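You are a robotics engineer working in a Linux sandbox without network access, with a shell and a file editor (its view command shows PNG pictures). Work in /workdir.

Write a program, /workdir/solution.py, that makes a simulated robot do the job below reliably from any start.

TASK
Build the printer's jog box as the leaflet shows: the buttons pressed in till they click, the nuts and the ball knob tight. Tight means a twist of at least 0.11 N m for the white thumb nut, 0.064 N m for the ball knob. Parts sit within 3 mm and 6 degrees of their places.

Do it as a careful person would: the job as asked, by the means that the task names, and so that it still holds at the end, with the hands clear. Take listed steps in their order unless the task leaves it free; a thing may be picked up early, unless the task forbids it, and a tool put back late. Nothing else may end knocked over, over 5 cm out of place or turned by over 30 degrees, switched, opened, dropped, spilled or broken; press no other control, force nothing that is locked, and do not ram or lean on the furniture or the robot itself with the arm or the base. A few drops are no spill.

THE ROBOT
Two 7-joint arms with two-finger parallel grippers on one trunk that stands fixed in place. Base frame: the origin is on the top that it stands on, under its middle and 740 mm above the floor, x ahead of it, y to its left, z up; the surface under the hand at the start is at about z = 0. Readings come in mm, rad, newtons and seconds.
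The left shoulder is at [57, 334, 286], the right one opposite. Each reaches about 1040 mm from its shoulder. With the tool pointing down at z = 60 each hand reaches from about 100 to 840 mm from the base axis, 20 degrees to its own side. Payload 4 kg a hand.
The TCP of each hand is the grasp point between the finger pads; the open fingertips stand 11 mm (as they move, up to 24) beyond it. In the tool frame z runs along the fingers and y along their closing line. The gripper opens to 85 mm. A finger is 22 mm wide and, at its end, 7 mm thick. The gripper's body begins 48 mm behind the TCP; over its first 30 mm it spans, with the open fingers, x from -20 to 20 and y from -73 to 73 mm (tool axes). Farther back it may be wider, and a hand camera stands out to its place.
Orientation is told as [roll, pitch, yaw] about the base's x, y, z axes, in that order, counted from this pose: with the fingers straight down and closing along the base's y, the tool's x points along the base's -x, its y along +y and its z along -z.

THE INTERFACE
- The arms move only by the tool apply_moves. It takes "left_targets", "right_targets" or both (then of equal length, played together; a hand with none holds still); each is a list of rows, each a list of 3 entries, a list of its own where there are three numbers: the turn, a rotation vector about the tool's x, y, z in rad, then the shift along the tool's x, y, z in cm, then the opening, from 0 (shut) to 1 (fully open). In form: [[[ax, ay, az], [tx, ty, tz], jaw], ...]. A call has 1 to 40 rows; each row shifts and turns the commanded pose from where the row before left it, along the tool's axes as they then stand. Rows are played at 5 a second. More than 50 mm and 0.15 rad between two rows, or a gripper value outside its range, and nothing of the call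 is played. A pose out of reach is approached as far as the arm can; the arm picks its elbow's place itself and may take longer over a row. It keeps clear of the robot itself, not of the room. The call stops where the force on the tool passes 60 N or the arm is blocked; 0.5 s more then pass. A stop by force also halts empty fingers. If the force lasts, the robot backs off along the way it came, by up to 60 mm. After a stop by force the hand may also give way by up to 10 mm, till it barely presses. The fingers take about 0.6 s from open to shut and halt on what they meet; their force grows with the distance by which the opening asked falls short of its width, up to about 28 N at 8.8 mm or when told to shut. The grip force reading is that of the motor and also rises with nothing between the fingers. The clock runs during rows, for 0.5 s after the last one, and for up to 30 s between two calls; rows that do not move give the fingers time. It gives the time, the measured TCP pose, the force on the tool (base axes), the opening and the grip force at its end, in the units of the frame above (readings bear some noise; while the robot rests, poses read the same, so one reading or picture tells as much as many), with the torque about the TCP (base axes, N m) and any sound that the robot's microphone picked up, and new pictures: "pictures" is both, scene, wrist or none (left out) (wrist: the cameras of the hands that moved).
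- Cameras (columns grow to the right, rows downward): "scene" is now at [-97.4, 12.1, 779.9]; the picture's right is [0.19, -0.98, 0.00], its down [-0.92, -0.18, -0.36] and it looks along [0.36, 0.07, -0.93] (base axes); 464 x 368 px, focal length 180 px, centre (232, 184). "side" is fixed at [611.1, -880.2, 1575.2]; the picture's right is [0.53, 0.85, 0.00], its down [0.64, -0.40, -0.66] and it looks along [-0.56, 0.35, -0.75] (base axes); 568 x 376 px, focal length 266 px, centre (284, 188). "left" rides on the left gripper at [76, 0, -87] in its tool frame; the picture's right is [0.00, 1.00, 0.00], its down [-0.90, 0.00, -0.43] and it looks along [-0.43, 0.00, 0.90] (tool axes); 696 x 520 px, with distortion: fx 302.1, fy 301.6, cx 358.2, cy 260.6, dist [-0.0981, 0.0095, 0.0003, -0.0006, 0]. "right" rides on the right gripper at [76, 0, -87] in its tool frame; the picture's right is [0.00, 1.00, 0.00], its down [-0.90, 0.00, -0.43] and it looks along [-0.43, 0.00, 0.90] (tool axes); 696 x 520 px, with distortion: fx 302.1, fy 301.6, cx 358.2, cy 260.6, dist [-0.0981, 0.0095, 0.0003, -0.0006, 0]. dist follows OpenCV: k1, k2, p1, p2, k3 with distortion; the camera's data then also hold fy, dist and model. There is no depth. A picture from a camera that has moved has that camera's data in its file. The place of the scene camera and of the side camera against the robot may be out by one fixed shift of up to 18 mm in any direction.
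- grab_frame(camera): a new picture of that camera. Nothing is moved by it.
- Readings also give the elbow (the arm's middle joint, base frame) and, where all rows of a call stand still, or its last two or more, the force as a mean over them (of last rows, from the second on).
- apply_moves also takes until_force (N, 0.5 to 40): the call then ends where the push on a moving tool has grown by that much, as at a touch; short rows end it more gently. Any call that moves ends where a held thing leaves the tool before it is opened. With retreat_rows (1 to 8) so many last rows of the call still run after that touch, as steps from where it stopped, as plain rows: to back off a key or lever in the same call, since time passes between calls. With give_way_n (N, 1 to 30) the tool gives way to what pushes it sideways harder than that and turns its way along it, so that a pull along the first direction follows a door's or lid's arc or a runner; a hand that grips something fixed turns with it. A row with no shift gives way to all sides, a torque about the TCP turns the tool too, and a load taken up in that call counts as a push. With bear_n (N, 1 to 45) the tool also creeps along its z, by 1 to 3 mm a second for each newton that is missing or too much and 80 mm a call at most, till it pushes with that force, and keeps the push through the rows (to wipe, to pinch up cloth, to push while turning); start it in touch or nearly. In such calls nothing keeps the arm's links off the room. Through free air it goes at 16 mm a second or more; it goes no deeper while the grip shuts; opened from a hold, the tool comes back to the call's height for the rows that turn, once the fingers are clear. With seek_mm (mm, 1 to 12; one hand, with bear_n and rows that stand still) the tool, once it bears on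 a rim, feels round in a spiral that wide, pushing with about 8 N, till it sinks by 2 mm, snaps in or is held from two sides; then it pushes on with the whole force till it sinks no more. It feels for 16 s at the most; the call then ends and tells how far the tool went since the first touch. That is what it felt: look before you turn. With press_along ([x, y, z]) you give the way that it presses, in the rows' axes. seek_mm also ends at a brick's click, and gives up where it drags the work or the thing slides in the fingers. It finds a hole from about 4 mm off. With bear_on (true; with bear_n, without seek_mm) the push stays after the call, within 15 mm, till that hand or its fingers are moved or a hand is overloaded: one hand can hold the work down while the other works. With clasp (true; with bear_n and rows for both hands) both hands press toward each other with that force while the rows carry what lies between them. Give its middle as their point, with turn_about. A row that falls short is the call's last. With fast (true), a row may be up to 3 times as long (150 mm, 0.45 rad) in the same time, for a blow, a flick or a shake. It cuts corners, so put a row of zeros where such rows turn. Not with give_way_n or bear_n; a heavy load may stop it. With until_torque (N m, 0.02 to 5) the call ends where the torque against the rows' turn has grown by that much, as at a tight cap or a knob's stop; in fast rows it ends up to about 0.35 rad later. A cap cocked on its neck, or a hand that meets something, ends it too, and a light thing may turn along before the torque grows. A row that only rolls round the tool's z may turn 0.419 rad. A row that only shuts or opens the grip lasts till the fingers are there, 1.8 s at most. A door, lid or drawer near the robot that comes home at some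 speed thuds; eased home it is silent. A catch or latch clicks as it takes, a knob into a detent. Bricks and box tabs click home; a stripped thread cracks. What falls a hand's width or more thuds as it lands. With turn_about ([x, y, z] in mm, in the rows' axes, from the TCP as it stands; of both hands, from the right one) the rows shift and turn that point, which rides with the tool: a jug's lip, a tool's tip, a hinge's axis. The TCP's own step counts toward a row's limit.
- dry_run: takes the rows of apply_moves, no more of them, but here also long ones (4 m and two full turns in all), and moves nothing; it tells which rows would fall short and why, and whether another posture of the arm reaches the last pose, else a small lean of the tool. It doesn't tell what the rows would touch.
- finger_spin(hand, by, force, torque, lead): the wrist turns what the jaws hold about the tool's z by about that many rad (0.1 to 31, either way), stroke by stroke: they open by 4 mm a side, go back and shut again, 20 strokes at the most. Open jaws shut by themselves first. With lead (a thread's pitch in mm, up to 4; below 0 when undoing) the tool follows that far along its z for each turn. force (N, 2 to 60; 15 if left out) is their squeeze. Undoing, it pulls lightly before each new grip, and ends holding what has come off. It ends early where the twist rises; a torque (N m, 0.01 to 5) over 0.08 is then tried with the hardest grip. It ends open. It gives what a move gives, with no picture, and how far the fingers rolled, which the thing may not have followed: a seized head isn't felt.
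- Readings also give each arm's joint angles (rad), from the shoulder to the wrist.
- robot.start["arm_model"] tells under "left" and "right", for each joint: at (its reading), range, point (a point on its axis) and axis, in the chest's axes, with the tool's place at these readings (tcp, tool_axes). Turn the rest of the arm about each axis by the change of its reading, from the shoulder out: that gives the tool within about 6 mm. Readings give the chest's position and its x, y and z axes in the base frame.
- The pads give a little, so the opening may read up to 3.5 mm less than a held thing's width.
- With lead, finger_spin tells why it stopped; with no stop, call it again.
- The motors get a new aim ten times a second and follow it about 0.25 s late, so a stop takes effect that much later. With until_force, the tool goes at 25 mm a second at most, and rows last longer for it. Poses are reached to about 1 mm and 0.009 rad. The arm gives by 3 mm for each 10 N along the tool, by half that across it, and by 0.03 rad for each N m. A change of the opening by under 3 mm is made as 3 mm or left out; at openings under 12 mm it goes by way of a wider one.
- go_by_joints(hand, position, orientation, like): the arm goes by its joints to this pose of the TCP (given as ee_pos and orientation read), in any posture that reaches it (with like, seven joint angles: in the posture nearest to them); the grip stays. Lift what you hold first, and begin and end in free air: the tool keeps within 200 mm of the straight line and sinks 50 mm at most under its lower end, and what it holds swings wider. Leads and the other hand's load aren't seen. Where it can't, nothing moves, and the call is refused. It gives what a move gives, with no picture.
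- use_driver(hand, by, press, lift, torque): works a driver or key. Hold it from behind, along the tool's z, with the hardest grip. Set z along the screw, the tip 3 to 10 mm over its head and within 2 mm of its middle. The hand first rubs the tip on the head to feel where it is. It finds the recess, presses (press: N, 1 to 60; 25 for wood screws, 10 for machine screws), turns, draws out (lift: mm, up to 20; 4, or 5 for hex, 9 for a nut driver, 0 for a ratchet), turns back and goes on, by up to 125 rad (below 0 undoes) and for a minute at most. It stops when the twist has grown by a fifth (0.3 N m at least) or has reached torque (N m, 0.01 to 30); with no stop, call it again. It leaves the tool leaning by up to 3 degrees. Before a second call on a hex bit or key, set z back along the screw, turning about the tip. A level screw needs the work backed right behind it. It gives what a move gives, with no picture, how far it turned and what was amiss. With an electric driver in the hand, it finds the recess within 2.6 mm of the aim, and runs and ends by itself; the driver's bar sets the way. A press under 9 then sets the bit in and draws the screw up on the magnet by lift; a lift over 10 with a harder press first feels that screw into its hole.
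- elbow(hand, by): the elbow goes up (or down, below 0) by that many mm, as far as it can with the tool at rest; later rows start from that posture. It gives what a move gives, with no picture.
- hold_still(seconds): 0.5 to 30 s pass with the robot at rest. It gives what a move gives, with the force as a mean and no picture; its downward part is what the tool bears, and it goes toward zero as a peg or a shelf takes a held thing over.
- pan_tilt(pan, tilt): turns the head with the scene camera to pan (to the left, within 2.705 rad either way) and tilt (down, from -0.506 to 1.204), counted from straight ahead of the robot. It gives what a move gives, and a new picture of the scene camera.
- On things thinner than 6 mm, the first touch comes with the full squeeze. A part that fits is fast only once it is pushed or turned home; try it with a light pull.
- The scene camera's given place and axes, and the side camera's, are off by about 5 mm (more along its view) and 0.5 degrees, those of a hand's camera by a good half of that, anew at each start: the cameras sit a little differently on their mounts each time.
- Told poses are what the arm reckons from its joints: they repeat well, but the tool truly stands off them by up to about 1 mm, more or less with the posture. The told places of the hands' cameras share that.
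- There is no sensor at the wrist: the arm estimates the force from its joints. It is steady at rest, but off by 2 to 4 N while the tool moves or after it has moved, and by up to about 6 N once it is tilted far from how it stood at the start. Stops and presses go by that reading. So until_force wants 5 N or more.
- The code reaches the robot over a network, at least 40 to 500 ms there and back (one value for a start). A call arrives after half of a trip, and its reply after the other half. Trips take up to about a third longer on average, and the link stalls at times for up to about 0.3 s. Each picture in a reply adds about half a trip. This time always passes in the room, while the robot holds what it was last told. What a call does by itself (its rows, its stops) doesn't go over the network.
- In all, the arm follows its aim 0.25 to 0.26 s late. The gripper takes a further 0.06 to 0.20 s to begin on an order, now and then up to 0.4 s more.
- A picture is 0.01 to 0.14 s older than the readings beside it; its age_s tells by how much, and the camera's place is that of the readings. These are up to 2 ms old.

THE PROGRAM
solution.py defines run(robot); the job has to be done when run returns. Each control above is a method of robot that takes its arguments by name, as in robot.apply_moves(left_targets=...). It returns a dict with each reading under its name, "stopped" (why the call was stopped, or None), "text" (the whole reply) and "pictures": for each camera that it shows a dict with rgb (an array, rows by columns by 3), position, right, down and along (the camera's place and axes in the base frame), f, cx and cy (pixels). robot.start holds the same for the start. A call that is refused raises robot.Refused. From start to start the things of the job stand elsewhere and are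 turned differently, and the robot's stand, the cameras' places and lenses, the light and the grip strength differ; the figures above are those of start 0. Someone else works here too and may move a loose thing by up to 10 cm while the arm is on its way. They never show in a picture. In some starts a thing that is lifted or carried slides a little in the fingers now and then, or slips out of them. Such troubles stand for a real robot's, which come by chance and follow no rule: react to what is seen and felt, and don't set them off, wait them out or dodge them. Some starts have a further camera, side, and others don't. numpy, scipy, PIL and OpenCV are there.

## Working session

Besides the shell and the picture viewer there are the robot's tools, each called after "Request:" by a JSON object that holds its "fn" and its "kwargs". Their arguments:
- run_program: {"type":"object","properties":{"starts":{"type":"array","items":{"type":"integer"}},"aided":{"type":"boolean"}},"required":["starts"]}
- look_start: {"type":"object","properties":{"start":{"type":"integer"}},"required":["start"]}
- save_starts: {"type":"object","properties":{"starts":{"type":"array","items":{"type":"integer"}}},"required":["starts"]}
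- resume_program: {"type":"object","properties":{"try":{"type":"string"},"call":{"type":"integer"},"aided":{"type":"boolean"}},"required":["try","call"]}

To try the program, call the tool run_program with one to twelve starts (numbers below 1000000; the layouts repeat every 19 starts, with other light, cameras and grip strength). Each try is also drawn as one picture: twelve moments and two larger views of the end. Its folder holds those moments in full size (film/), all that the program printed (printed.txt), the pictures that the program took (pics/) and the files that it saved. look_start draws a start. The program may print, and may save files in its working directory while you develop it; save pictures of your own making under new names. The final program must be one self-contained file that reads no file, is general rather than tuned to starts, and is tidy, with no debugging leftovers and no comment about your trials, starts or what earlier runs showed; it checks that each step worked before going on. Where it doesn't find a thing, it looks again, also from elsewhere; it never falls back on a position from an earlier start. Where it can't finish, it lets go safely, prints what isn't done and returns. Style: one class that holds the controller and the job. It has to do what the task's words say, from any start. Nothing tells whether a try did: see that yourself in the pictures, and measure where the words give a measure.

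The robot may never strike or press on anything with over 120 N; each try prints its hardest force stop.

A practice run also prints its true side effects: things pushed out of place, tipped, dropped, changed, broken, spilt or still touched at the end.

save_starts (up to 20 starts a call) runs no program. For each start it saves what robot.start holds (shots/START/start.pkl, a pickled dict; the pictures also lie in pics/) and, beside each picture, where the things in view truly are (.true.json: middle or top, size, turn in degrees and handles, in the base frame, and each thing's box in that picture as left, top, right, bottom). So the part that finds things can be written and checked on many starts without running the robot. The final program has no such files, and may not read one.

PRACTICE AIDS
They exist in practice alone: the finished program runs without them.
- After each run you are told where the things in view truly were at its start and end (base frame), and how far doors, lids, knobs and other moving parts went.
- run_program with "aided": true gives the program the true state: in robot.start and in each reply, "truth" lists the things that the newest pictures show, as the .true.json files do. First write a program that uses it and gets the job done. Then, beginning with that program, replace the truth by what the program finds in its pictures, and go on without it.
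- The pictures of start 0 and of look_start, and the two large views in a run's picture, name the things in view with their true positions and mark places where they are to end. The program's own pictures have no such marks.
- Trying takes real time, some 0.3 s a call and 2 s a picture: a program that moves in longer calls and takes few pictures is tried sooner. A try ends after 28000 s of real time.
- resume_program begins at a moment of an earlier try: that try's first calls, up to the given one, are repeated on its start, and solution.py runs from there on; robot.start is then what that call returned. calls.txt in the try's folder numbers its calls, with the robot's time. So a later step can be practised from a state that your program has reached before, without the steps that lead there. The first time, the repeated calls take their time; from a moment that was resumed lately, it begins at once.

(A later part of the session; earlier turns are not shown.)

Request:
{"fn": "run_program", "kwargs": {"starts": [100,101,102,103,104,105,106,107,108,109,110,111]}}

```text
start 100: the program ran to its end; ended at 1727 s after 748 calls; force stops 0; side effects: none; picture: runs/024_start100/film.png
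truly, at the start (base frame, mm): joystick unit middle [164.0, 101.0, 43.0], turned 121.0 degrees; battery block middle [175.0, 188.0, 13.0], turned -52.0 degrees; radio module middle [217.0, 270.0, 15.0], turned -156.0 degrees; button panel middle [407.0, 200.0, 33.0], turned -90.0 degrees; dust collar middle [374.0, -289.0, 14.0], turned 23.0 degrees; white thumb nut middle [380.0, -240.0, 15.0], turned 6.0 degrees; white thumb nut middle [456.0, -28.0, 15.0], turned 45.0 degrees; ball knob middle [571.0, -327.0, 15.0], turned -23.0 degrees; white push button middle [225.0, -381.0, 22.0], turned 127.0 degrees; green push button middle [215.0, -202.0, 22.0], turned -45.0 degrees; yellow push button middle [331.0, -401.0, 22.0], turned 140.0 degrees; black push button middle [244.0, -283.0, 22.0], turned 162.0 degrees; black push button middle [118.0, -191.0, 14.0], turned 104.0 degrees; stop button middle [317.0, -207.0, 28.0], turned 178.0 degrees; jog box leaflet middle [620.0, -47.0, 133.0], turned -88.0 degrees; jog box case middle [340.0, -50.0, 36.0], turned -90.0 degrees
truly, at the end (base frame, mm): joystick unit middle [341.0, 10.0, 51.0], turned 88.0 degrees; button panel middle [341.0, -50.0, 66.0], turned -90.0 degrees; dust collar middle [342.0, 10.0, 65.0], turned 23.0 degrees; white thumb nut middle [291.0, 46.0, 66.0], turned -135.0 degrees; white thumb nut middle [391.0, -147.0, 66.0], turned -117.0 degrees; ball knob middle [341.0, 10.0, 99.0], turned -77.0 degrees; white push button middle [307.0, -50.0, 55.0], turned -115.0 degrees; green push button middle [306.0, -91.0, 55.0], turned 91.0 degrees; yellow push button middle [306.0, -132.0, 55.0], turned 161.0 degrees; black push button middle [354.0, -91.0, 55.0], turned 144.0 degrees; black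 push button middle [354.0, -132.0, 55.0], turned -169.0 degrees; stop button middle [355.0, -48.0, 61.0], turned -175.0 degrees; yellow cloth middle [310.0, -681.0, 21.0], its own corners [[252.0, -745.0, 1.0], [227.0, -678.0, 1.0], [382.0, -690.0, 1.0], [358.0, -795.0, 2.0]], 24% lying open; purple filament reel middle [625.0, -762.0, 99.0], turned -40.0 degrees; teal filament reel middle [630.0, 695.0, 33.0], turned -70.0 degrees; printed cone middle [660.0, 530.0, 35.0], turned -90.0 degrees
black button: the part is no longer there

start 101: the program ran to its end; ended at 1694 s after 750 calls; force stops 0; side effects: none; picture: runs/024_start101/film.png
truly, at the start (base frame, mm): joystick unit middle [117.0, 182.0, 39.0], turned -3.0 degrees; battery block middle [222.0, 231.0, 17.0], turned 25.0 degrees; radio module middle [201.0, 299.0, 15.0], turned -146.0 degrees; button panel middle [407.0, 250.0, 33.0], turned -90.0 degrees; dust collar middle [494.0, -335.0, 11.0], turned 157.0 degrees; white thumb nut middle [455.0, -115.0, 15.0], turned 3.0 degrees; white thumb nut middle [453.0, -188.0, 15.0], turned 27.0 degrees; ball knob middle [389.0, -279.0, 23.0], turned -98.0 degrees; white push button middle [101.0, -163.0, 14.0], turned -85.0 degrees; green push button middle [171.0, -282.0, 13.0], turned 83.0 degrees; yellow push button middle [278.0, -328.0, 22.0], turned -121.0 degrees; black push button middle [306.0, -261.0, 22.0], turned -15.0 degrees; black push button middle [368.0, -198.0, 22.0], turned 33.0 degrees; stop button middle [208.0, -141.0, 28.0], turned 171.0 degrees; jog box case middle [340.0, 0.0, 36.0], turned -90.0 degrees; jog box parts board middle [340.0, 0.0, 10.0], turned -90.0 degrees
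truly, at the end (base frame, mm): joystick unit middle [340.0, 61.0, 51.0], turned -2.0 degrees; battery block middle [339.0, -6.0, 21.0], turned -91.0 degrees; button panel middle [339.0, 1.0, 66.0], turned -91.0 degrees; white thumb nut middle [389.0, -95.0, 66.0], turned -148.0 degrees; white thumb nut middle [289.0, 98.0, 66.0], turned -116.0 degrees; white push button middle [305.0, 2.0, 55.0], turned -50.0 degrees; green push button middle [304.0, -39.0, 55.0], turned 79.0 degrees; yellow push button middle [304.0, -80.0, 55.0], turned -57.0 degrees; black push button middle [352.0, -81.0, 55.0], turned -122.0 degrees; black push button middle [352.0, -40.0, 55.0], turned 41.0 degrees; stop button middle [353.0, 3.0, 61.0], turned -172.0 degrees; yellow cloth middle [310.0, -631.0, 21.0], its own corners [[252.0, -695.0, 1.0], [227.0, -628.0, 1.0], [382.0, -640.0, 1.0], [358.0, -745.0, 2.0]], 24% lying open; purple filament reel middle [625.0, -712.0, 99.0], turned -40.0 degrees; yellow filament reel middle [630.0, -720.0, 33.0], turned -90.0 degrees; printed cone middle [660.0, 580.0, 35.0], turned -90.0 degrees; trial print middle [680.0, 500.0, 45.0], turned -76.0 degrees
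radio: the part slipped out of the fingers

start 102: the program ran to its end; ended at 1879 s after 811 calls; force stops 0; side effects: none; picture: runs/024_start102/film.png
truly, at the start (base frame, mm): joystick unit middle [202.0, 329.0, 47.0], turned -165.0 degrees; battery block middle [40.0, 244.0, 9.0], turned -17.0 degrees; radio module middle [218.0, 459.0, 7.0], turned -177.0 degrees; button panel middle [357.0, 300.0, 33.0], turned -90.0 degrees; dust collar middle [443.0, -252.0, 11.0], turned 101.0 degrees; white thumb nut middle [432.0, -154.0, 15.0], turned 9.0 degrees; white thumb nut middle [446.0, 163.0, 12.0], turned -82.0 degrees; ball knob middle [345.0, -298.0, 23.0], turned 33.0 degrees; white push button middle [298.0, -101.0, 22.0], turned -28.0 degrees; green push button middle [158.0, -338.0, 13.0], turned 5.0 degrees; yellow push button middle [251.0, -332.0, 14.0], turned -70.0 degrees; black push button middle [57.0, -242.0, 14.0], turned 165.0 degrees; black push button middle [174.0, -214.0, 22.0], turned 0.0 degrees; stop button middle [164.0, -119.0, 28.0], turned -100.0 degrees; jog box leaflet middle [573.0, 23.0, 133.0], turned -89.0 degrees; jog box case middle [290.0, 50.0, 36.0], turned -90.0 degrees
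truly, at the end (base frame, mm): joystick unit middle [292.0, 111.0, 51.0], turned 178.0 degrees; battery block middle [291.0, 43.0, 21.0], turned -90.0 degrees; button panel middle [291.0, 52.0, 66.0], turned -91.0 degrees; white thumb nut middle [341.0, -46.0, 66.0], turned -158.0 degrees; ball knob middle [292.0, 111.0, 99.0], turned -58.0 degrees; white push button middle [257.0, 52.0, 55.0], turned -4.0 degrees; green push button middle [257.0, 11.0, 55.0], turned 79.0 degrees; yellow push button middle [256.0, -30.0, 55.0], turned -30.0 degrees; black push button middle [304.0, -31.0, 55.0], turned 135.0 degrees; black push button middle [305.0, 10.0, 55.0], turned 26.0 degrees; stop button middle [305.0, 53.0, 61.0], turned -135.0 degrees; yellow cloth middle [259.0, -581.0, 21.0], its own corners [[202.0, -645.0, 1.0], [177.0, -578.0, 1.0], [332.0, -590.0, 1.0], [308.0, -695.0, 2.0]], 24% lying open; purple filament reel middle [575.0, -662.0, 99.0], turned -40.0 degrees; yellow filament reel middle [580.0, -670.0, 33.0], turned -90.0 degrees; trial print middle [630.0, 550.0, 45.0], turned -76.0 degrees; printed cone middle [610.0, 630.0, 35.0], turned -90.0 degrees
radio: the part is no longer there

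start 103: the simulator could not run this start; take another

start 104: the program ran to its end; ended at 1660 s after 677 calls; force stops 0; side effects: none; picture: runs/024_start104/film.png
truly, at the start (base frame, mm): joystick unit middle [197.0, 279.0, 47.0], turned 62.0 degrees; battery block middle [253.0, 148.0, 17.0], turned 105.0 degrees; radio module middle [179.0, 367.0, 12.0], turned -101.0 degrees; button panel middle [407.0, 250.0, 33.0], turned -90.0 degrees; dust collar middle [572.0, -335.0, 6.0], turned -152.0 degrees; white thumb nut middle [433.0, -51.0, 15.0], turned -175.0 degrees; white thumb nut middle [421.0, -145.0, 15.0], turned -83.0 degrees; ball knob middle [421.0, -311.0, 23.0], turned 16.0 degrees; white push button middle [206.0, -133.0, 22.0], turned -85.0 degrees; green push button middle [326.0, -229.0, 22.0], turned -4.0 degrees; yellow push button middle [149.0, -172.0, 14.0], turned -119.0 degrees; black push button middle [263.0, -400.0, 13.0], turned 163.0 degrees; black push button middle [123.0, -262.0, 14.0], turned 105.0 degrees; stop button middle [228.0, -279.0, 28.0], turned -64.0 degrees; jog box leaflet middle [623.0, -4.0, 133.0], turned -88.0 degrees; jog box case middle [340.0, 0.0, 36.0], turned -90.0 degrees
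truly, at the end (base frame, mm): joystick unit middle [341.0, 60.0, 51.0], turned 87.0 degrees; battery block middle [340.0, -8.0, 21.0], turned 89.0 degrees; button panel middle [340.0, 0.0, 66.0], turned -91.0 degrees; dust collar middle [340.0, 60.0, 65.0], turned -83.0 degrees; white thumb nut middle [389.0, -97.0, 66.0], turned 18.0 degrees; white thumb nut middle [290.0, 97.0, 66.0], turned 138.0 degrees; ball knob middle [341.0, 60.0, 99.0], turned -85.0 degrees; white push button middle [306.0, 0.0, 55.0], turned -59.0 degrees; green push button middle [306.0, -41.0, 55.0], turned 99.0 degrees; yellow push button middle [305.0, -82.0, 55.0], turned -65.0 degrees; black push button middle [353.0, -82.0, 55.0], turned -140.0 degrees; black push button middle [354.0, -41.0, 55.0], turned 163.0 degrees; stop button middle [354.0, 2.0, 61.0], turned -44.0 degrees; yellow cloth middle [309.0, -631.0, 21.0], its own corners [[252.0, -695.0, 1.0], [227.0, -628.0, 1.0], [382.0, -640.0, 1.0], [358.0, -745.0, 2.0]], 24% lying open; purple filament reel middle [625.0, -712.0, 99.0], turned -40.0 degrees; printed cone middle [660.0, 580.0, 35.0], turned -90.0 degrees

start 105: the program ran to its end; ended at 1696 s after 913 calls; force stops 0; side effects: none; picture: runs/024_start105/film.png
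truly, at the start (base frame, mm): joystick unit middle [119.0, 231.0, 39.0], turned -7.0 degrees; battery block middle [270.0, 305.0, 17.0], turned -141.0 degrees; radio module middle [232.0, 418.0, 15.0], turned 27.0 degrees; button panel middle [407.0, 350.0, 33.0], turned -90.0 degrees; dust collar middle [479.0, -148.0, 14.0], turned -160.0 degrees; white thumb nut middle [380.0, -79.0, 15.0], turned -164.0 degrees; white thumb nut middle [463.0, 31.0, 15.0], turned -12.0 degrees; ball knob middle [398.0, -209.0, 23.0], turned -22.0 degrees; yellow push button middle [274.0, -222.0, 22.0], turned 152.0 degrees; black push button middle [302.0, -295.0, 13.0], turned 156.0 degrees; jog box leaflet middle [616.0, 133.0, 133.0], turned -87.0 degrees; jog box case middle [340.0, 100.0, 36.0], turned -90.0 degrees; jog box parts board middle [340.0, 100.0, 10.0], turned -90.0 degrees; trial print middle [680.0, 600.0, 45.0], turned -76.0 degrees; printed cone middle [660.0, 680.0, 35.0], turned -90.0 degrees
truly, at the end (base frame, mm): joystick unit middle [340.0, 160.0, 51.0], turned -90.0 degrees; battery block middle [340.0, 92.0, 21.0], turned -90.0 degrees; radio module middle [340.0, 36.0, 19.0], turned 90.0 degrees; button panel middle [369.0, 351.0, 32.0], turned -91.0 degrees; dust collar middle [479.0, -148.0, 14.0], turned -160.0 degrees; white thumb nut middle [463.0, 31.0, 15.0], turned -12.0 degrees; white push button middle [197.0, -304.0, 14.0], turned -128.0 degrees; green push button middle [113.0, -174.0, 14.0], turned 138.0 degrees; yellow push button middle [274.0, -222.0, 22.0], turned 152.0 degrees; black push button middle [302.0, -295.0, 13.0], turned 156.0 degrees; stop button middle [132.0, -258.0, 20.0], turned 172.0 degrees; yellow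 cloth middle [309.0, -531.0, 21.0], its own corners [[252.0, -595.0, 1.0], [227.0, -528.0, 1.0], [382.0, -540.0, 1.0], [358.0, -645.0, 2.0]], 24% lying open; purple filament reel middle [625.0, -612.0, 99.0], turned -40.0 degrees; yellow filament reel middle [630.0, -620.0, 33.0], turned -90.0 degrees; trial print middle [680.0, 600.0, 45.0], turned -76.0 degrees; printed cone middle [660.0, 680.0, 35.0], turned -90.0 degrees
panel: the part does not stay upright
panel: the part does not stay upright
panel: the part does not stay upright
panel: the part does not stay upright
panel: the part does not stay upright
panel: the part does not stay upright
panel: the part does not stay upright
Stopped, as the panel could not be fitted. Not fitted: panel, nut, nut, white button, green button, yellow button, black button, black button, stop button, collar, ball

start 106: the program did not end by itself; ended at 1308 s after 625 calls; force stops 0; side effects: none; picture: runs/024_start106/film.png
truly, at the start (base frame, mm): joystick unit middle [130.0, 193.0, 39.0], turned -7.0 degrees; battery block middle [284.0, 310.0, 17.0], turned -146.0 degrees; radio module middle [143.0, 294.0, 7.0], turned -102.0 degrees; button panel middle [407.0, 250.0, 33.0], turned -90.0 degrees; dust collar middle [405.0, -373.0, 13.0], turned 1.0 degrees; white thumb nut middle [448.0, -4.0, 15.0], turned -84.0 degrees; white thumb nut middle [445.0, -78.0, 15.0], turned -153.0 degrees; ball knob middle [563.0, -246.0, 15.0], turned 117.0 degrees; white push button middle [183.0, -307.0, 14.0], turned 64.0 degrees; green push button middle [320.0, -344.0, 22.0], turned -88.0 degrees; yellow push button middle [168.0, -176.0, 13.0], turned 91.0 degrees; black push button middle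 [271.0, -337.0, 22.0], turned 10.0 degrees; black push button middle [339.0, -164.0, 22.0], turned -9.0 degrees; stop button middle [330.0, -416.0, 20.0], turned 21.0 degrees; jog box leaflet middle [622.0, 32.0, 133.0], turned -92.0 degrees; jog box case middle [340.0, 0.0, 36.0], turned -90.0 degrees
truly, at the end (base frame, mm): radio module middle [344.0, -61.0, 19.0], turned -90.0 degrees; button panel middle [343.0, 3.0, 66.0], turned -89.0 degrees; dust collar middle [450.0, -330.0, 14.0], turned 92.0 degrees; white thumb nut middle [394.0, -93.0, 66.0], turned 127.0 degrees; white push button middle [309.0, 3.0, 55.0], turned 108.0 degrees; green push button middle [309.0, -38.0, 55.0], turned -10.0 degrees; yellow push button middle [310.0, -79.0, 55.0], turned -78.0 degrees; black push button middle [358.0, -79.0, 55.0], turned -80.0 degrees; black push button middle [357.0, -38.0, 55.0], turned -40.0 degrees; yellow cloth middle [310.0, -631.0, 21.0], its own corners [[252.0, -695.0, 1.0], [227.0, -628.0, 1.0], [382.0, -640.0, 1.0], [358.0, -745.0, 2.0]], 24% lying open; jog box case middle [343.0, 3.0, 36.0], turned -90.0 degrees; jog box parts board middle [340.0, 0.0, 10.0], turned -90.0 degrees; printed cone middle [660.0, 580.0, 35.0], turned -90.0 degrees; trial print middle [680.0, 500.0, 45.0], turned -76.0 degrees; teal filament reel middle [630.0, 745.0, 33.0], turned -70.0 degrees

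start 107: the program ran to its end; ended at 3132 s after 1267 calls; force stops 0; side effects: none; picture: runs/024_start107/film.png
truly, at the start (base frame, mm): joystick unit middle [248.0, 266.0, 47.0], turned 107.0 degrees; battery block middle [176.0, 274.0, 13.0], turned 116.0 degrees; radio module middle [220.0, 381.0, 12.0], turned 104.0 degrees; button panel middle [407.0, 250.0, 33.0], turned -90.0 degrees; dust collar middle [509.0, -424.0, 6.0], turned -50.0 degrees; white thumb nut middle [469.0, -132.0, 15.0], turned -107.0 degrees; white thumb nut middle [492.0, 52.0, 11.0], turned 79.0 degrees; ball knob middle [445.0, -336.0, 23.0], turned 164.0 degrees; white push button middle [367.0, -267.0, 22.0], turned 155.0 degrees; green push button middle [165.0, -192.0, 13.0], turned 88.0 degrees; yellow push button middle [328.0, -423.0, 14.0], turned 131.0 degrees; black push button middle [275.0, -166.0, 22.0], turned 14.0 degrees; black push button middle [245.0, -361.0, 22.0], turned -40.0 degrees; stop button middle [162.0, -311.0, 14.0], turned 76.0 degrees; jog box leaflet middle [628.0, 12.0, 133.0], turned -92.0 degrees; jog box case middle [340.0, 0.0, 36.0], turned -90.0 degrees
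truly, at the end (base frame, mm): joystick unit middle [335.0, 56.0, 51.0], turned 90.0 degrees; battery block middle [334.0, -12.0, 21.0], turned 90.0 degrees; button panel middle [334.0, -5.0, 67.0], turned -90.0 degrees; dust collar middle [509.0, -424.0, 6.0], turned -50.0 degrees; white thumb nut middle [320.0, 245.0, 15.0], turned 165.0 degrees; white thumb nut middle [385.0, -100.0, 66.0], turned -75.0 degrees; ball knob middle [445.0, -336.0, 23.0], turned 164.0 degrees; white push button middle [367.0, -267.0, 22.0], turned 155.0 degrees; green push button middle [165.0, -192.0, 13.0], turned 88.0 degrees; yellow push button middle [328.0, -423.0, 14.0], turned 131.0 degrees; black push button middle [275.0, -166.0, 22.0], turned 14.0 degrees; black push button middle [245.0, -361.0, 22.0], turned -40.0 degrees; stop button middle [162.0, -311.0, 14.0], turned 76.0 degrees; yellow cloth middle [309.0, -631.0, 21.0], its own corners [[252.0, -695.0, 1.0], [227.0, -628.0, 1.0], [382.0, -640.0, 1.0], [358.0, -745.0, 2.0]], 24% lying open; purple filament reel middle [625.0, -712.0, 99.0], turned -40.0 degrees; printed cone middle [660.0, 580.0, 35.0], turned -90.0 degrees
nut: the part slipped out of the fingers
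nut: the part does not go in
nut: it does not get tight
nut: it does not get tight
nut: the part slipped out of the fingers
nut: the part does not go in
nut: the part does not go in
nut: the part does not go in
Stopped, as the nut could not be fitted. Not fitted: nut, white button, green button, yellow button, black button, black button, stop button, collar, ball

start 108: the program ran to its end; ended at 1643 s after 705 calls; force stops 0; side effects: none; picture: runs/024_start108/film.png
truly, at the start (base frame, mm): joystick unit middle [288.0, 399.0, 47.0], turned -170.0 degrees; battery block middle [171.0, 237.0, 13.0], turned 104.0 degrees; radio module middle [220.0, 457.0, 15.0], turned 54.0 degrees; button panel middle [407.0, 350.0, 33.0], turned -90.0 degrees; dust collar middle [470.0, -264.0, 14.0], turned 67.0 degrees; white thumb nut middle [463.0, 14.0, 15.0], turned -42.0 degrees; white thumb nut middle [499.0, -100.0, 7.0], turned -142.0 degrees; ball knob middle [370.0, -269.0, 23.0], turned -12.0 degrees; white push button middle [144.0, -227.0, 14.0], turned 49.0 degrees; green push button middle [318.0, -250.0, 22.0], turned -136.0 degrees; yellow push button middle [251.0, -158.0, 22.0], turned -159.0 degrees; black push button middle [335.0, -91.0, 22.0], turned -29.0 degrees; black push button middle [344.0, -168.0, 22.0], turned 67.0 degrees; stop button middle [236.0, -309.0, 14.0], turned -169.0 degrees; jog box leaflet middle [630.0, 100.0, 133.0], turned -90.0 degrees; jog box case middle [340.0, 100.0, 36.0], turned -90.0 degrees
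truly, at the end (base frame, mm): joystick unit middle [339.0, 161.0, 51.0], turned 88.0 degrees; battery block middle [339.0, 93.0, 21.0], turned -90.0 degrees; radio module middle [339.0, 37.0, 19.0], turned 89.0 degrees; button panel middle [339.0, 101.0, 66.0], turned -90.0 degrees; white thumb nut middle [390.0, 4.0, 66.0], turned -178.0 degrees; white thumb nut middle [289.0, 197.0, 66.0], turned 124.0 degrees; white push button middle [305.0, 101.0, 55.0], turned 102.0 degrees; black push button middle [353.0, 60.0, 55.0], turned -29.0 degrees; stop button middle [353.0, 103.0, 61.0], turned 84.0 degrees; yellow cloth middle [309.0, -531.0, 21.0], its own corners [[252.0, -595.0, 1.0], [227.0, -528.0, 1.0], [382.0, -540.0, 1.0], [358.0, -645.0, 2.0]], 24% lying open; purple filament reel middle [625.0, -612.0, 99.0], turned -40.0 degrees; yellow filament reel middle [630.0, -620.0, 33.0], turned -90.0 degrees; trial print middle [680.0, 600.0, 45.0], turned -76.0 degrees; printed cone middle [660.0, 680.0, 35.0], turned -90.0 degrees

start 109: the program did not end by itself; ended at 1112 s after 517 calls; force stops 0; side effects: none; picture: runs/024_start109/film.png
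truly, at the start (base frame, mm): joystick unit middle [260.0, 299.0, 47.0], turned 71.0 degrees; battery block middle [94.0, 243.0, 9.0], turned -122.0 degrees; button panel middle [407.0, 350.0, 33.0], turned -90.0 degrees; dust collar middle [468.0, -318.0, 6.0], turned -33.0 degrees; white thumb nut middle [378.0, -91.0, 15.0], turned 175.0 degrees; white thumb nut middle [491.0, 47.0, 11.0], turned 55.0 degrees; ball knob middle [435.0, -186.0, 23.0], turned 87.0 degrees; white push button middle [304.0, -294.0, 14.0], turned -53.0 degrees; green push button middle [135.0, -208.0, 14.0], turned -73.0 degrees; yellow push button middle [302.0, -147.0, 22.0], turned -163.0 degrees; black push button middle [211.0, -50.0, 22.0], turned 42.0 degrees; black push button middle [273.0, -228.0, 22.0], turned -130.0 degrees; stop button middle [104.0, -74.0, 20.0], turned 86.0 degrees; jog box leaflet middle [625.0, 104.0, 133.0], turned -91.0 degrees; jog box case middle [340.0, 100.0, 36.0], turned -90.0 degrees; jog box parts board middle [340.0, 100.0, 10.0], turned -90.0 degrees
truly, at the end (base frame, mm): joystick unit middle [342.0, 165.0, 51.0], turned -3.0 degrees; battery block middle [339.0, 98.0, 21.0], turned -93.0 degrees; radio module middle [336.0, 41.0, 19.0], turned -93.0 degrees; button panel middle [339.0, 105.0, 66.0], turned -93.0 degrees; dust collar middle [468.0, -318.0, 6.0], turned -33.0 degrees; white thumb nut middle [293.0, 203.0, 66.0], turned -24.0 degrees; white thumb nut middle [386.0, 7.0, 66.0], turned 137.0 degrees; ball knob middle [435.0, -186.0, 23.0], turned 87.0 degrees; white push button middle [305.0, 107.0, 55.0], turned -35.0 degrees; green push button middle [303.0, 66.0, 55.0], turned 42.0 degrees; yellow push button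 middle [301.0, 25.0, 55.0], turned -149.0 degrees; black push button middle [351.0, 64.0, 55.0], turned 128.0 degrees; black push button middle [273.0, -228.0, 22.0], turned -130.0 degrees; stop button middle [104.0, -74.0, 20.0], turned 86.0 degrees; jog box case middle [339.0, 105.0, 36.0], turned -93.0 degrees; jog box parts board middle [340.0, 100.0, 10.0], turned -90.0 degrees

start 110: the program ran to its end; ended at 1697 s after 715 calls; force stops 0; side effects: none; picture: runs/024_start110/film.png
truly, at the start (base frame, mm): joystick unit middle [247.0, 254.0, 47.0], turned -88.0 degrees; battery block middle [187.0, 259.0, 14.0], turned 1.0 degrees; radio module middle [221.0, 433.0, 15.0], turned 71.0 degrees; button panel middle [407.0, 350.0, 33.0], turned -90.0 degrees; dust collar middle [405.0, -168.0, 14.0], turned 36.0 degrees; white thumb nut middle [461.0, 129.0, 15.0], turned 152.0 degrees; white thumb nut middle [503.0, -47.0, 7.0], turned 11.0 degrees; ball knob middle [413.0, -260.0, 23.0], turned 62.0 degrees; white push button middle [136.0, -65.0, 14.0], turned -104.0 degrees; green push button middle [238.0, -232.0, 22.0], turned 14.0 degrees; yellow push button middle [369.0, -92.0, 22.0], turned -115.0 degrees; black push button middle [101.0, -135.0, 14.0], turned -29.0 degrees; black push button middle [356.0, -317.0, 14.0], turned 111.0 degrees; stop button middle [249.0, -181.0, 28.0], turned -179.0 degrees; jog box leaflet middle [629.0, 127.0, 133.0], turned -88.0 degrees; jog box case middle [340.0, 100.0, 36.0], turned -90.0 degrees
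truly, at the end (base frame, mm): joystick unit middle [341.0, 160.0, 51.0], turned -92.0 degrees; battery block middle [341.0, 93.0, 21.0], turned -91.0 degrees; button panel middle [340.0, 101.0, 66.0], turned -91.0 degrees; dust collar middle [341.0, 161.0, 65.0], turned 41.0 degrees; white thumb nut middle [290.0, 197.0, 66.0], turned -100.0 degrees; ball knob middle [341.0, 160.0, 99.0], turned -38.0 degrees; white push button middle [306.0, 101.0, 55.0], turned -43.0 degrees; green push button middle [305.0, 60.0, 55.0], turned 42.0 degrees; yellow push button middle [305.0, 19.0, 55.0], turned -138.0 degrees; black push button middle [353.0, 59.0, 55.0], turned 109.0 degrees; black push button middle [353.0, 18.0, 55.0], turned -172.0 degrees; stop button middle [354.0, 102.0, 61.0], turned -152.0 degrees; yellow cloth middle [309.0, -531.0, 21.0], its own corners [[252.0, -595.0, 1.0], [227.0, -528.0, 1.0], [382.0, -540.0, 1.0], [358.0, -645.0, 2.0]], 24% lying open; purple filament reel middle [625.0, -612.0, 99.0], turned -40.0 degrees; yellow filament reel middle [630.0, -620.0, 33.0], turned -90.0 degrees; trial print middle [680.0, 600.0, 45.0], turned -76.0 degrees

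start 111: the program ran to its end; ended at 1968 s after 841 calls; force stops 0; side effects: none; picture: runs/024_start111/film.png
truly, at the start (base frame, mm): joystick unit middle [116.0, 215.0, 43.0], turned -47.0 degrees; battery block middle [159.0, 288.0, 17.0], turned -124.0 degrees; button panel middle [357.0, 300.0, 33.0], turned -90.0 degrees; dust collar middle [439.0, -250.0, 12.0], turned 142.0 degrees; white thumb nut middle [406.0, 4.0, 15.0], turned -61.0 degrees; white thumb nut middle [405.0, -148.0, 15.0], turned 81.0 degrees; ball knob middle [518.0, -302.0, 15.0], turned 15.0 degrees; white push button middle [247.0, -100.0, 22.0], turned 145.0 degrees; green push button middle [202.0, -338.0, 13.0], turned -146.0 degrees; yellow push button middle [230.0, -347.0, 13.0], turned -2.0 degrees; black push button middle [305.0, -120.0, 22.0], turned -74.0 degrees; stop button middle [152.0, -129.0, 28.0], turned 158.0 degrees; jog box leaflet middle [569.0, 55.0, 133.0], turned -93.0 degrees; jog box case middle [290.0, 50.0, 36.0], turned -90.0 degrees; jog box parts board middle [290.0, 50.0, 10.0], turned -90.0 degrees; trial print middle [630.0, 550.0, 45.0], turned -76.0 degrees
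truly, at the end (base frame, mm): joystick unit middle [293.0, 112.0, 51.0], turned 87.0 degrees; battery block middle [291.0, 44.0, 21.0], turned -91.0 degrees; button panel middle [292.0, 52.0, 66.0], turned -91.0 degrees; white thumb nut middle [341.0, -45.0, 66.0], turned 163.0 degrees; white push button middle [258.0, 53.0, 55.0], turned 168.0 degrees; green push button middle [257.0, 12.0, 55.0], turned 168.0 degrees; yellow push button middle [256.0, -29.0, 55.0], turned -103.0 degrees; black push button middle [305.0, 11.0, 55.0], turned -31.0 degrees; black push button middle [304.0, -30.0, 55.0], turned 34.0 degrees; stop button middle [306.0, 54.0, 61.0], turned 45.0 degrees; yellow cloth middle [259.0, -581.0, 21.0], its own corners [[202.0, -645.0, 1.0], [177.0, -578.0, 1.0], [332.0, -590.0, 1.0], [308.0, -695.0, 2.0]], 24% lying open; purple filament reel middle [575.0, -662.0, 99.0], turned -40.0 degrees; yellow filament reel middle [580.0, -670.0, 33.0], turned -90.0 degrees; trial print middle [630.0, 550.0, 45.0], turned -76.0 degrees; printed cone middle [610.0, 630.0, 35.0], turned -90.0 degrees; teal filament reel middle [580.0, 795.0, 33.0], turned -70.0 degrees
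black button: the part slipped out of the fingers
```

```bash
cd /workdir; free -m; nproc; for s in 103 105 106 107 109; do echo "== $s"; ls runs/024_start$s 2>/dev/null | head; tail -5 runs/024_start$s/printed.txt; tail -4 runs/024_start$s/calls.txt | cut -c1-300; done; cat /sys/fs/cgroup/memory.max /sys/fs/cgroup/memory.peak /sys/fs/cgroup/memory.events 2>/dev/null; df -h /workdir | tail -1
```

```text
               total        used        free      shared  buff/cache   available
Mem:            3984         353        3658          13         194        3631
Swap:              0           0           0
2
== 103
pics
printed.txt
solution.py
battery: the part slipped out of the fingers
battery: the part is no longer there
== 105
calls.txt
film
film.png
pics
printed.txt
solution.py
panel: the part does not stay upright
panel: the part does not stay upright
panel: the part does not stay upright
panel: the part does not stay upright
Stopped, as the panel could not be fitted. Not fitted: panel, nut, nut, white button, green button, yellow button, black button, black button, stop button, collar, ball
910 1690.0 s apply_moves
911 1691.3 s apply_moves
912 1692.0 s dry_run
913 1695.6 s apply_moves
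== 106
calls.txt
film
film.png
pics
printed.txt
solution.py
622 1304.7 s grab_frame
623 1305.1 s dry_run
624 1308.2 s apply_moves
625 1308.3 s grab_frame
== 107
calls.txt
film
film.png
pics
printed.txt
solution.py
nut: the part slipped out of the fingers
nut: the part does not go in
nut: the part does not go in
nut: the part does not go in
Stopped, as the nut could not be fitted. Not fitted: nut, white button, green button, yellow button, black button, black button, stop button, collar, ball
1264 3125.9 s apply_moves
1265 3127.8 s apply_moves
1266 3128.3 s dry_run
1267 3132.2 s apply_moves
== 109
calls.txt
film
film.png
pics
printed.txt
solution.py
514 1108.8 s grab_frame
515 1109.3 s dry_run
516 1111.8 s apply_moves
517 1111.9 s grab_frame
/dev/vda        252G  7.0G   75G   9% /tail: cannot open 'runs/024_start103/calls.txt' for reading: No such file or directory
```

View /workdir/runs/024_start105/film.png

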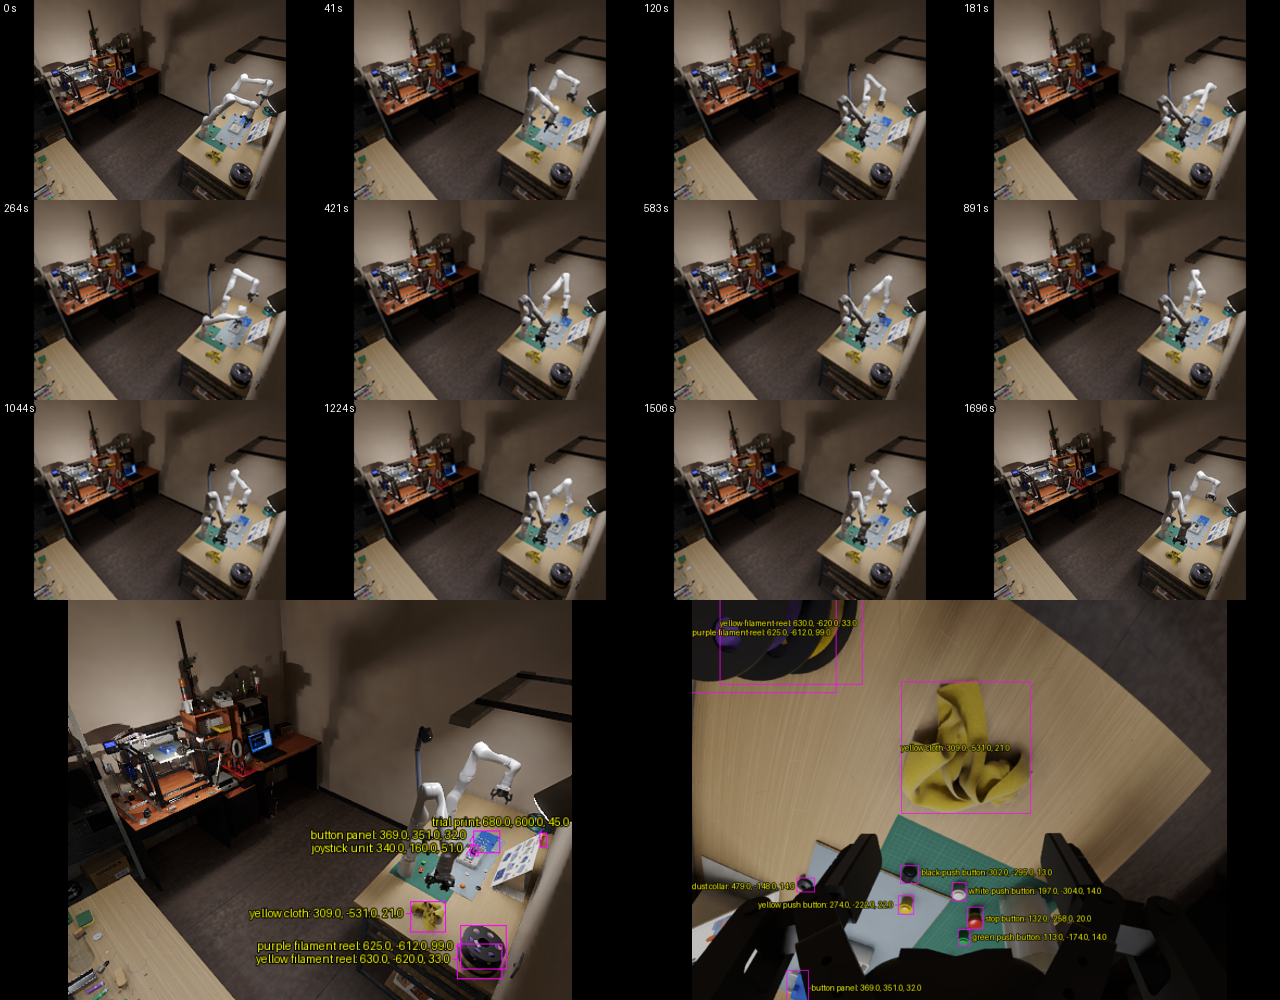

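View /workdir/runs/024_start107/film.png

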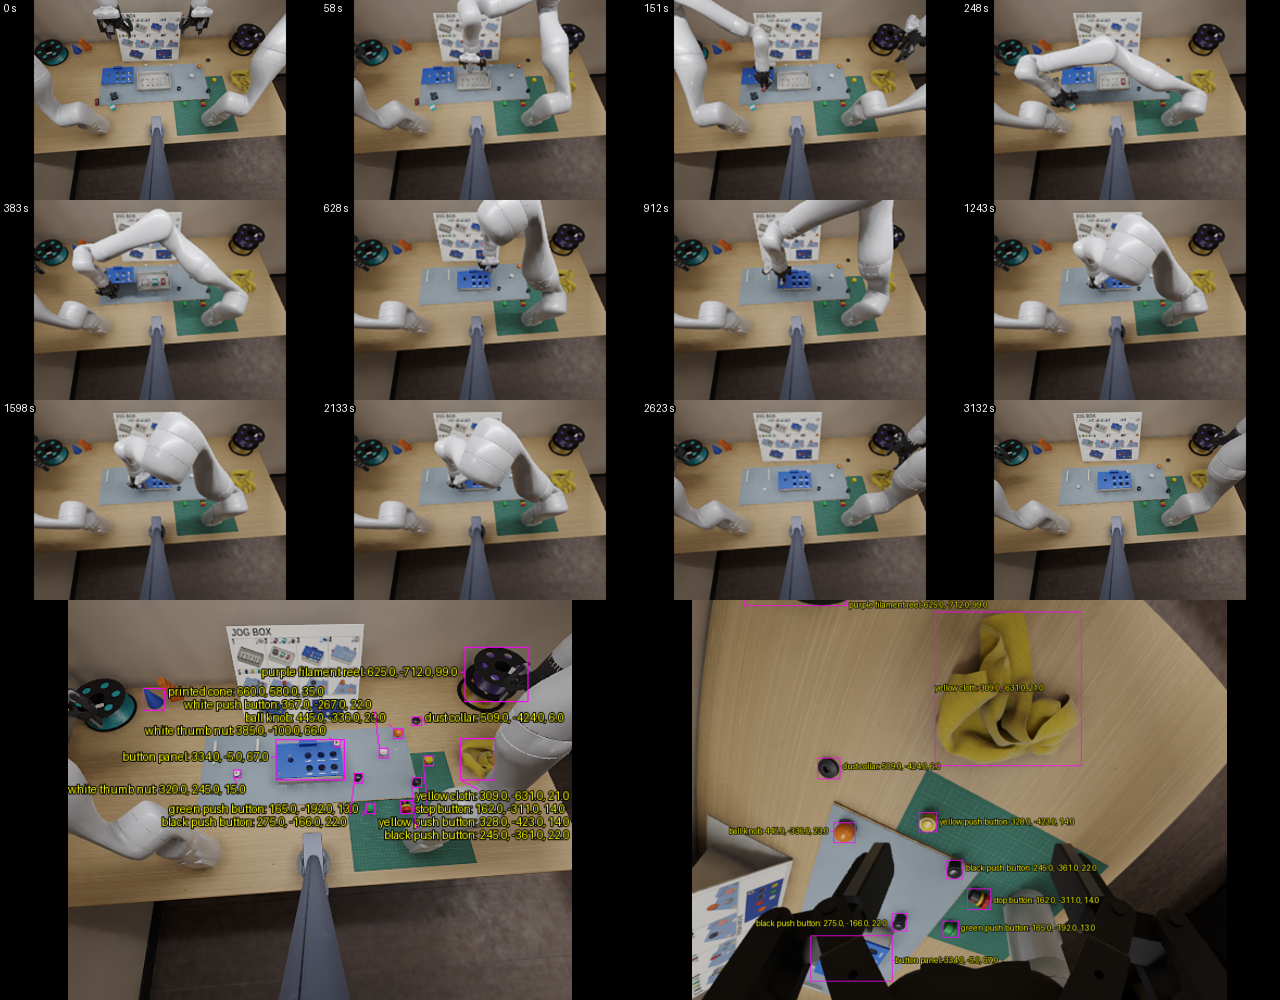

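```bash
cd /workdir; ls runs/024_start105/pics | head -8; ls runs/024_start105/pics | wc -l; cat runs/024_start105/pics/$(ls runs/024_start105/pics | grep json | sed -n 6p); echo; cat dev/replay.py; cat dev/g8.py; cat dev/build.py; sed -n 150,220p dev/hook.py
```

```text
000_left.json
000_left.png
000_right.json
000_right.png
000_scene.json
000_scene.png
000_side.json
000_side.png
396
{"position": [260.3, 87.0, 329.8], "right": [-1.0, 0.0056, -0.0009], "down": [0.0044, 0.8562, 0.5166], "along": [0.0037, 0.5166, -0.8562], "f": 302.1, "cx": 358.2, "cy": 260.6, "fy": 301.6, "dist": [-0.0981, 0.0095, 0.0003, -0.0006, 0], "model": "radial", "age_s": 0.026}
from vis import *
import json
from PIL import Image
S=kit_shapes()
def rec(run,n): return pickle.load(open(f'/workdir/runs/{run}/v{n:04d}.pkl','rb'))
def numbers(run): return [int(f[-8:-4]) for f in sorted(glob.glob(f'/workdir/runs/{run}/v*.pkl'))]
def final(run): return rec(run,numbers(run)[-1])['state']
def view(run,n,mount=None):
    d=rec(run,n); base=sorted([f[:-5] for f in glob.glob(f'/workdir/runs/{run}/pics/*.json') if '/000_' not in f and '.true' not in f],key=lambda f:int(os.path.basename(f).split('_')[0]))[numbers(run).index(n)-len(numbers(run))]
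    p=json.load(open(base+'.json')); p['rgb']=np.array(Image.open(base+'.png').convert('RGB'))
    v=make_view(p,d['hand'],d['tool'],d['width']); st=final(run)
    adjust(v,st['mounts'][v.hand] if mount is None else mount,st['gains'][v.hand]); v.truth=d['truth']; v.state=d['state']; v.n=n
    return v
def job(state):
    J=JogBoxBuilder.__new__(JogBoxBuilder); J.shapes=S; J.mishaps=[]
    mk=lambda t:t and Record(body=S[t['kind']],**t)
    for k in('hand','opening','mounts','gains','blanks','readings'): setattr(J,k,state[k])
    for k in('board','leaflet','case'): setattr(J,k,mk(state[k]))
    J.loose=[mk(t) for t in state['loose']]; J.fitted=[mk(t) for t in state['fitted']]; J.held=None if state['held'] is None else J.loose[state['held']]
    return J
def truth(v,kind): return [t for t in v.truth if N.get(t['name'])==kind]
def crop(v,P,size=300,pad=1.4):
    P=project(v,P); c=(P.min(0)+P.max(0))/2; k=size/((P.max(0)-P.min(0)).max()*pad)
    return cv2.warpAffine(v.rgb,np.array([[-k,0,size/2+k*c[0]],[0,-k,size/2+k*c[1]]]),(size,size),flags=cv2.INTER_CUBIC)
def pair(body,pose,v,size=300): return [crop(v,carry(pose,body.corners),size),draw([(body,pose,v)],size,1.4)]
"""offline take_stock on recorded views"""
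from replay import *
def stock(run):
    ns=numbers(run)[:16]
    class Fake(JogBoxBuilder):
        def travel(s,goal,beyond=()): return True
        def park(s): pass
        def look(s):
            n=ns.pop(0); v=view(run,n,s.mounts[s.hand]); assert v.hand==s.hand; s.T+=v.truth; return v
    R=Record(start=rec(run,ns[0])['state']['readings']); J=Fake(R); J.T=[]; t0=time.time(); J.take_stock()
    out=[f'{run} {time.time()-t0:.0f}s {len(J.loose)} loose']
    for t in [t for t in J.things() if t.kind!='clutter']:
        c=carry(t.pose,t.body.middle); T=[x for x in J.T if N.get(x['name'])==t.kind]
        x=min(T,key=lambda x:norm(c[:2]-x['centre'][:2])); d=c-x['centre']
        if norm(d[:2])>4: out.append(f"   {t.kind} {np.round(d,1)} tilt {np.degrees(tilt(t.pose)):.0f}/{x['tilt']}")
    return '\n'.join(out)
from multiprocessing import Pool
for o in Pool(2).map(stock,sys.argv[1:]): print(o)
"""build.py final | build.py key=value ... (dev build); state=path embeds a step state"""
import sys,glob,base64,zlib,pickle
src=''.join(open(f).read() for f in sorted(glob.glob('/workdir/src/[a-z]_*.py')))
if sys.argv[1:]!=['final']:
    O={}
    for a in sys.argv[1:]:
        k,v=a.split('=')
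        if k=='state':
            b=[pickle.load(open(f,'rb')) for f in v.split(',')]; print('resume at call',[d['n'] for d in b])
            for d in b: d['readings']={k:x for k,x in d['readings'].items() if k not in('truth','text')}
            v=base64.b64encode(zlib.compress(pickle.dumps(b))).decode()
        elif v.lstrip('-').isdigit(): v=int(v)
        O[k]=v
    src+='\nOPTS=%r\n'%O+open('/workdir/dev/hook.py').read()
compile(src,'solution.py','exec'); open('/workdir/solution.py','w').write(src); print(len(src.splitlines()),'lines')
    def grab():
        s.close_at(s.go_over(part),how.width); s.call('hold_still',seconds=0.5)
    grab(); y0=s.tool(); yaw('start')
    for cycle in range(8):
        s.say('CURVE',part.kind,'undo',*['%d:%d'%step(-0.05) for _ in range(16 if cycle else 12)])
        s.say('CURVE',part.kind,'do',*['%d:%d'%step(0.05) for _ in range(16)])
    yaw('cycled +0.2')
    for torque in steps:
        s.set_opening(0)
        for _ in range(4): step(-0.3)
        s.set_opening(how.width+10); grab(); yaw('undone')
        s.readings=s.call('finger_spin',hand=s.hand,by=6,force=15,torque=torque,lead=1); s.opening[s.hand]=s.width()
        s.say(s.readings['text'].split('\n')[-2:]); yaw('torque %.3f'%torque); grab()
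    s.set_opening(how.width+10); s.back_off(45)

def run(robot):
    d=Dev(robot)
    try:
        if 'state' in OPTS: d.restore(min(pickle.loads(zlib.decompress(base64.b64decode(OPTS['state']))),key=lambda b:abs(b['readings']['t']-robot.start['t'])))
        else: d.take_stock()
        if OPTS.get('mode')=='tidy':
            for part in list(d.loose):
                try:
                    if d.examine(part) and part.kind!='panel' and (tilt(part.pose)>1e-3 or min(norm((part.pose[:3,3]-shoulder(h))[:2]) for h in SIDES)<150):
                        d.stand_up(part); d.examine(part)
                except RuntimeError as e: print(part.kind,e); d.let_go()
        elif OPTS.get('mode')=='torque':
            T=[p for p in d.fitted if KINDS[p.kind].torque]
            for part,steps in ((T[1],(.155,.155,.08,.11,.2,.2,.25,.3,.4,.6)),(T[2],(.09,.09,.05,.12,.155,.2,.3,.4))):
                try: torque_test(d,part,steps)
                except RuntimeError: d.let_go()
        elif OPTS.get('mode')=='drop':
            rng=np.random.default_rng(int(abs(robot.start['left_ee_pos'][0]*10+d.case.pose[1,3])))
            for step,count in zip(STEPS[len(d.fitted):],eval(str(OPTS['drops']))):
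                for k in range(count): d.drop_test(step,rng,rng.uniform(-1,1,2)*[48,92] if k<count-1 else np.array(step[1:])+rng.uniform(-1,1,2)*[35,12])
                d.do_step(*step)
        else:
            home=d.case.pose
            d.pdrop=OPTS.get('pdrop') and next((f for k,f in PDROP.items() if norm(np.array(k)-robot.start['left_ee_pos'][:2])<0.5),None)
            if d.pdrop: OPTS['until']=4
            for step in STEPS[len(d.fitted):OPTS.get('until',99)]: d.do_step(*step)
            if len(d.fitted)==len(STEPS):
                d.say('put_back',r1(home[:2,3]),r1(d.case.pose[:2,3])); d.attempt(lambda:d.put_back(home),3); d.say('final',d.true(d.case))
                if OPTS.get('probe'):
                    for part,way in zip([p for p in d.fitted if KINDS[p.kind].torque][::-1],(-1,-1,1)): d.probe(part,way)
        d.park()
    except Exception:
        d.say(traceback.format_exc()); print(traceback.format_exc()[-600:])
    d.say('END')
```

```bash
cd /workdir; python - <<'E'
for s in (105,107):
    L=[l.split() for l in open(f'runs/024_start{s}/calls.txt')]
    out=''
    m={'apply_moves':'m','dry_run':'d','grab_frame':'G','finger_spin':'S','go_by_joints':'J'}
    for l in L:
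        if len(l)<4: print(l); continue
        n=int(l[0])
        if n%50==0: out+=f'\n{n} {l[1]} '
        out+=m.get(l[3],'?')
    print(s,out)
E
```

```text
105 dmdmmGdmGdmGdmGdmdmGdmGdmGdmGdmGdmGdmGdmGdmdmGdmG
50 79.0 dmGdmGdmGdmGmdmGmmmmmmmdmmmmdmGdmGmdmGmmmmmmdmGmmm
100 206.7 GmmmmmmmmmdmGdmGdmmdmGmmmmmdmGmmmGmmmGmmmmmmmmmmmm
150 286.3 dmdmGdmGmdmGmmmmmmmmdmmmmdmGdmGmdmGmmmmmmmmdmGmmmG
200 386.4 mmmmmmmmmmmdmGdmGmdmmmmdmGdmGdmGdmGmdmmmmdmGdmGdmG
250 469.8 dmGmdmmmmdmGdmGdmGdmGmdmmmmdmGdmGdmGdmGmdmmmmmmdmG
300 558.6 dmGdmGdmGmdmmmmdmGdmGdmGdmGmdmmmmdmGdmGdmGdmGmdmmm
350 647.6 mdmGdmGdmGdmGmdmmmmdmGdmGdmGdmGmdmmmmmmdmGdmGdmGdm
400 733.2 GmdmmmmdmGdmGdmGdmGmdmmmmdmGdmGdmGdmGmdmmmmdmGdmGd
450 822.5 mGdmGmdmmmmdmGdmGdmGdmGmdmmmmmmdmGdmGdmGdmGdmGdmGd
500 902.3 mdmGdmGdmGdmGdmdmGdmGmdmmmmdmGdmGdmGdmGmdmmmmdmGdm
550 985.9 GdmGdmGmdmmmmdmGdmGdmGdmGmdmmmmdmGdmGdmGdmGmdmmmmm
600 1072.9 mdmGdmGdmGdmGmdmmmmdmGdmGdmGdmGmdmmmmdmGdmGdmGdmGm
650 1153.6 dmmmmdmGdmGdmGdmGmdmmmmdmGdmGdmGdmGmdmmmmmmdmGdmGd
700 1247.7 mGdmGdmGdmGdmGdmdmGdmGdmGdmGdmGdmdmGdmGmdmmmmdmGdm
750 1332.2 GdmGdmGmdmmmmdmGdmGdmGdmGmdmmmmdmGdmGdmGdmGmdmmmmd
800 1429.8 mGdmGdmGdmGmdmmmmmmdmGdmGdmGdmGmdmmmmdmGdmGdmGdmGm
850 1528.8 dmmmmdmGdmGdmGdmGmdmmmmdmGdmGdmGdmGmdmmmmdmGdmGdmG
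900 1665.2 dmGmdmmmmmmmdm
107 dmdmGdmGdmGdmGdmdmGdmGdmGdmGdmGdmGdmGdmGdmdmGdmGd
50 76.2 mGdmGdmGdmGmdmGmmmmmmmmdmmmmdmGdmGmdmGmmmmmmmmdmGm
100 197.2 mmGmmmmmmmmmmmmdmGdmGdmmdmGmmmmmmdmmmmdmGdmGmdmGmm
150 291.4 mmmmmmdmGmmmGmmmmmmmGmmmGmmmmmmmmmmmmdmdmGdmGdmmdm
200 375.0 GmmmmmmdmGmmmGmmmmmmmmmmmmdmdmGdmGmdmGmmmmmmmmdmGm
250 450.8 mmGmmmmmmmmmmmmdmGdmGmdmGmmmmmdmmmmdmdmGdmGmdmGmmm
300 554.8 mdmGmmmGmmSGmSGmmmSmmmGmmmmmdmGdmGmdmGmmmmmmmmdmmm
350 774.2 dmGdmGdmGdmGdmGmdmGmmmmmmdmGmmmGmmmmGmmmmmmmGmmmmm
400 864.9 mmGmmmmmmmGmmmmmGmmmmmmmGmmmmmmGmmmmGmmmmmdmGmmmGm
450 919.2 mmmmmmGmmmmGmmmGmmmmmmmGmmmmmmmGmmmGmmmGmmmmmmmGmm
500 975.1 mdmmmmdmGdmGmdmGmmmmdmGmmmGmmmGmmmmmmmGmmmmmmmGmmm
550 1047.6 mmmmGmmmmmmmGmmmmmmmGmmmmmmmGmmmmmmmGmmmmmmdmGmmmG
600 1101.7 mmmmmmSGmmmSGmSGmmmmmSGmmmSGmmSGmmmmmSGmmdmGmmmmmm
650 1699.6 mmmmSGmmSGmSGmmmmmSGmmSGmmmmmSGmmmmmSGmmmmdmGdmGdm
700 2234.4 GdmGdmGdmGdmdmGdmGdmGdmGdmGdmGmdmGmmmmmdmmmdmGdmGd
750 2361.6 mGdmGdmGmdmGmmmmdmGmmmGmmmmmmmGmmmmmmmGmmmmGmmmGmm
800 2440.3 mmGmmmmmmmGmmmmmmmGmmmmmGmmmmmdmGmmmGmmmmmmmGmmmmm
850 2505.7 mmGmmmmGmmmmmmmGmmmmmmmGmmmmmmmGmmmmmmmGmmmmmGmmmd
900 2573.7 mmmmdmGdmGdmGdmGdmGdmGdmGdmdmGdmGdmGdmGdmGdmdmGdmG
950 2682.4 mdmGmmmmmmmmdmGmmmGmmmmmmmGmmmGmmmmmmmGmmmmmmmGmmm
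1000 2749.6 mGmmmmmmmGmmmmmmmGmmmGmmmmmmmdmGmmmGmmmmmmmGmmmGmm
1050 2815.1 mmGmmmmmGmmmmmmGmmmGmmmGmmmmmmmGmmmmmmmdmmmmdmGdmG
1100 2896.1 mdmGmmmmmmmmdmmmmdmGdmGmdmGmmmmdmGmmmGmmmmmmmGmmmm
1150 2974.4 mmGmmmGmmmmGmmmmmGmmmmmmmGmmmmmmmGmmmmmmmGmmmmmmdm
1200 3037.3 GmmmGmmmGmmmmGmmmmmmGmmmmGmmmmmmmGmmmmGmmmmmGmmmmm
1250 3103.2 mmGmmmmmmmdmmmmmdm
```

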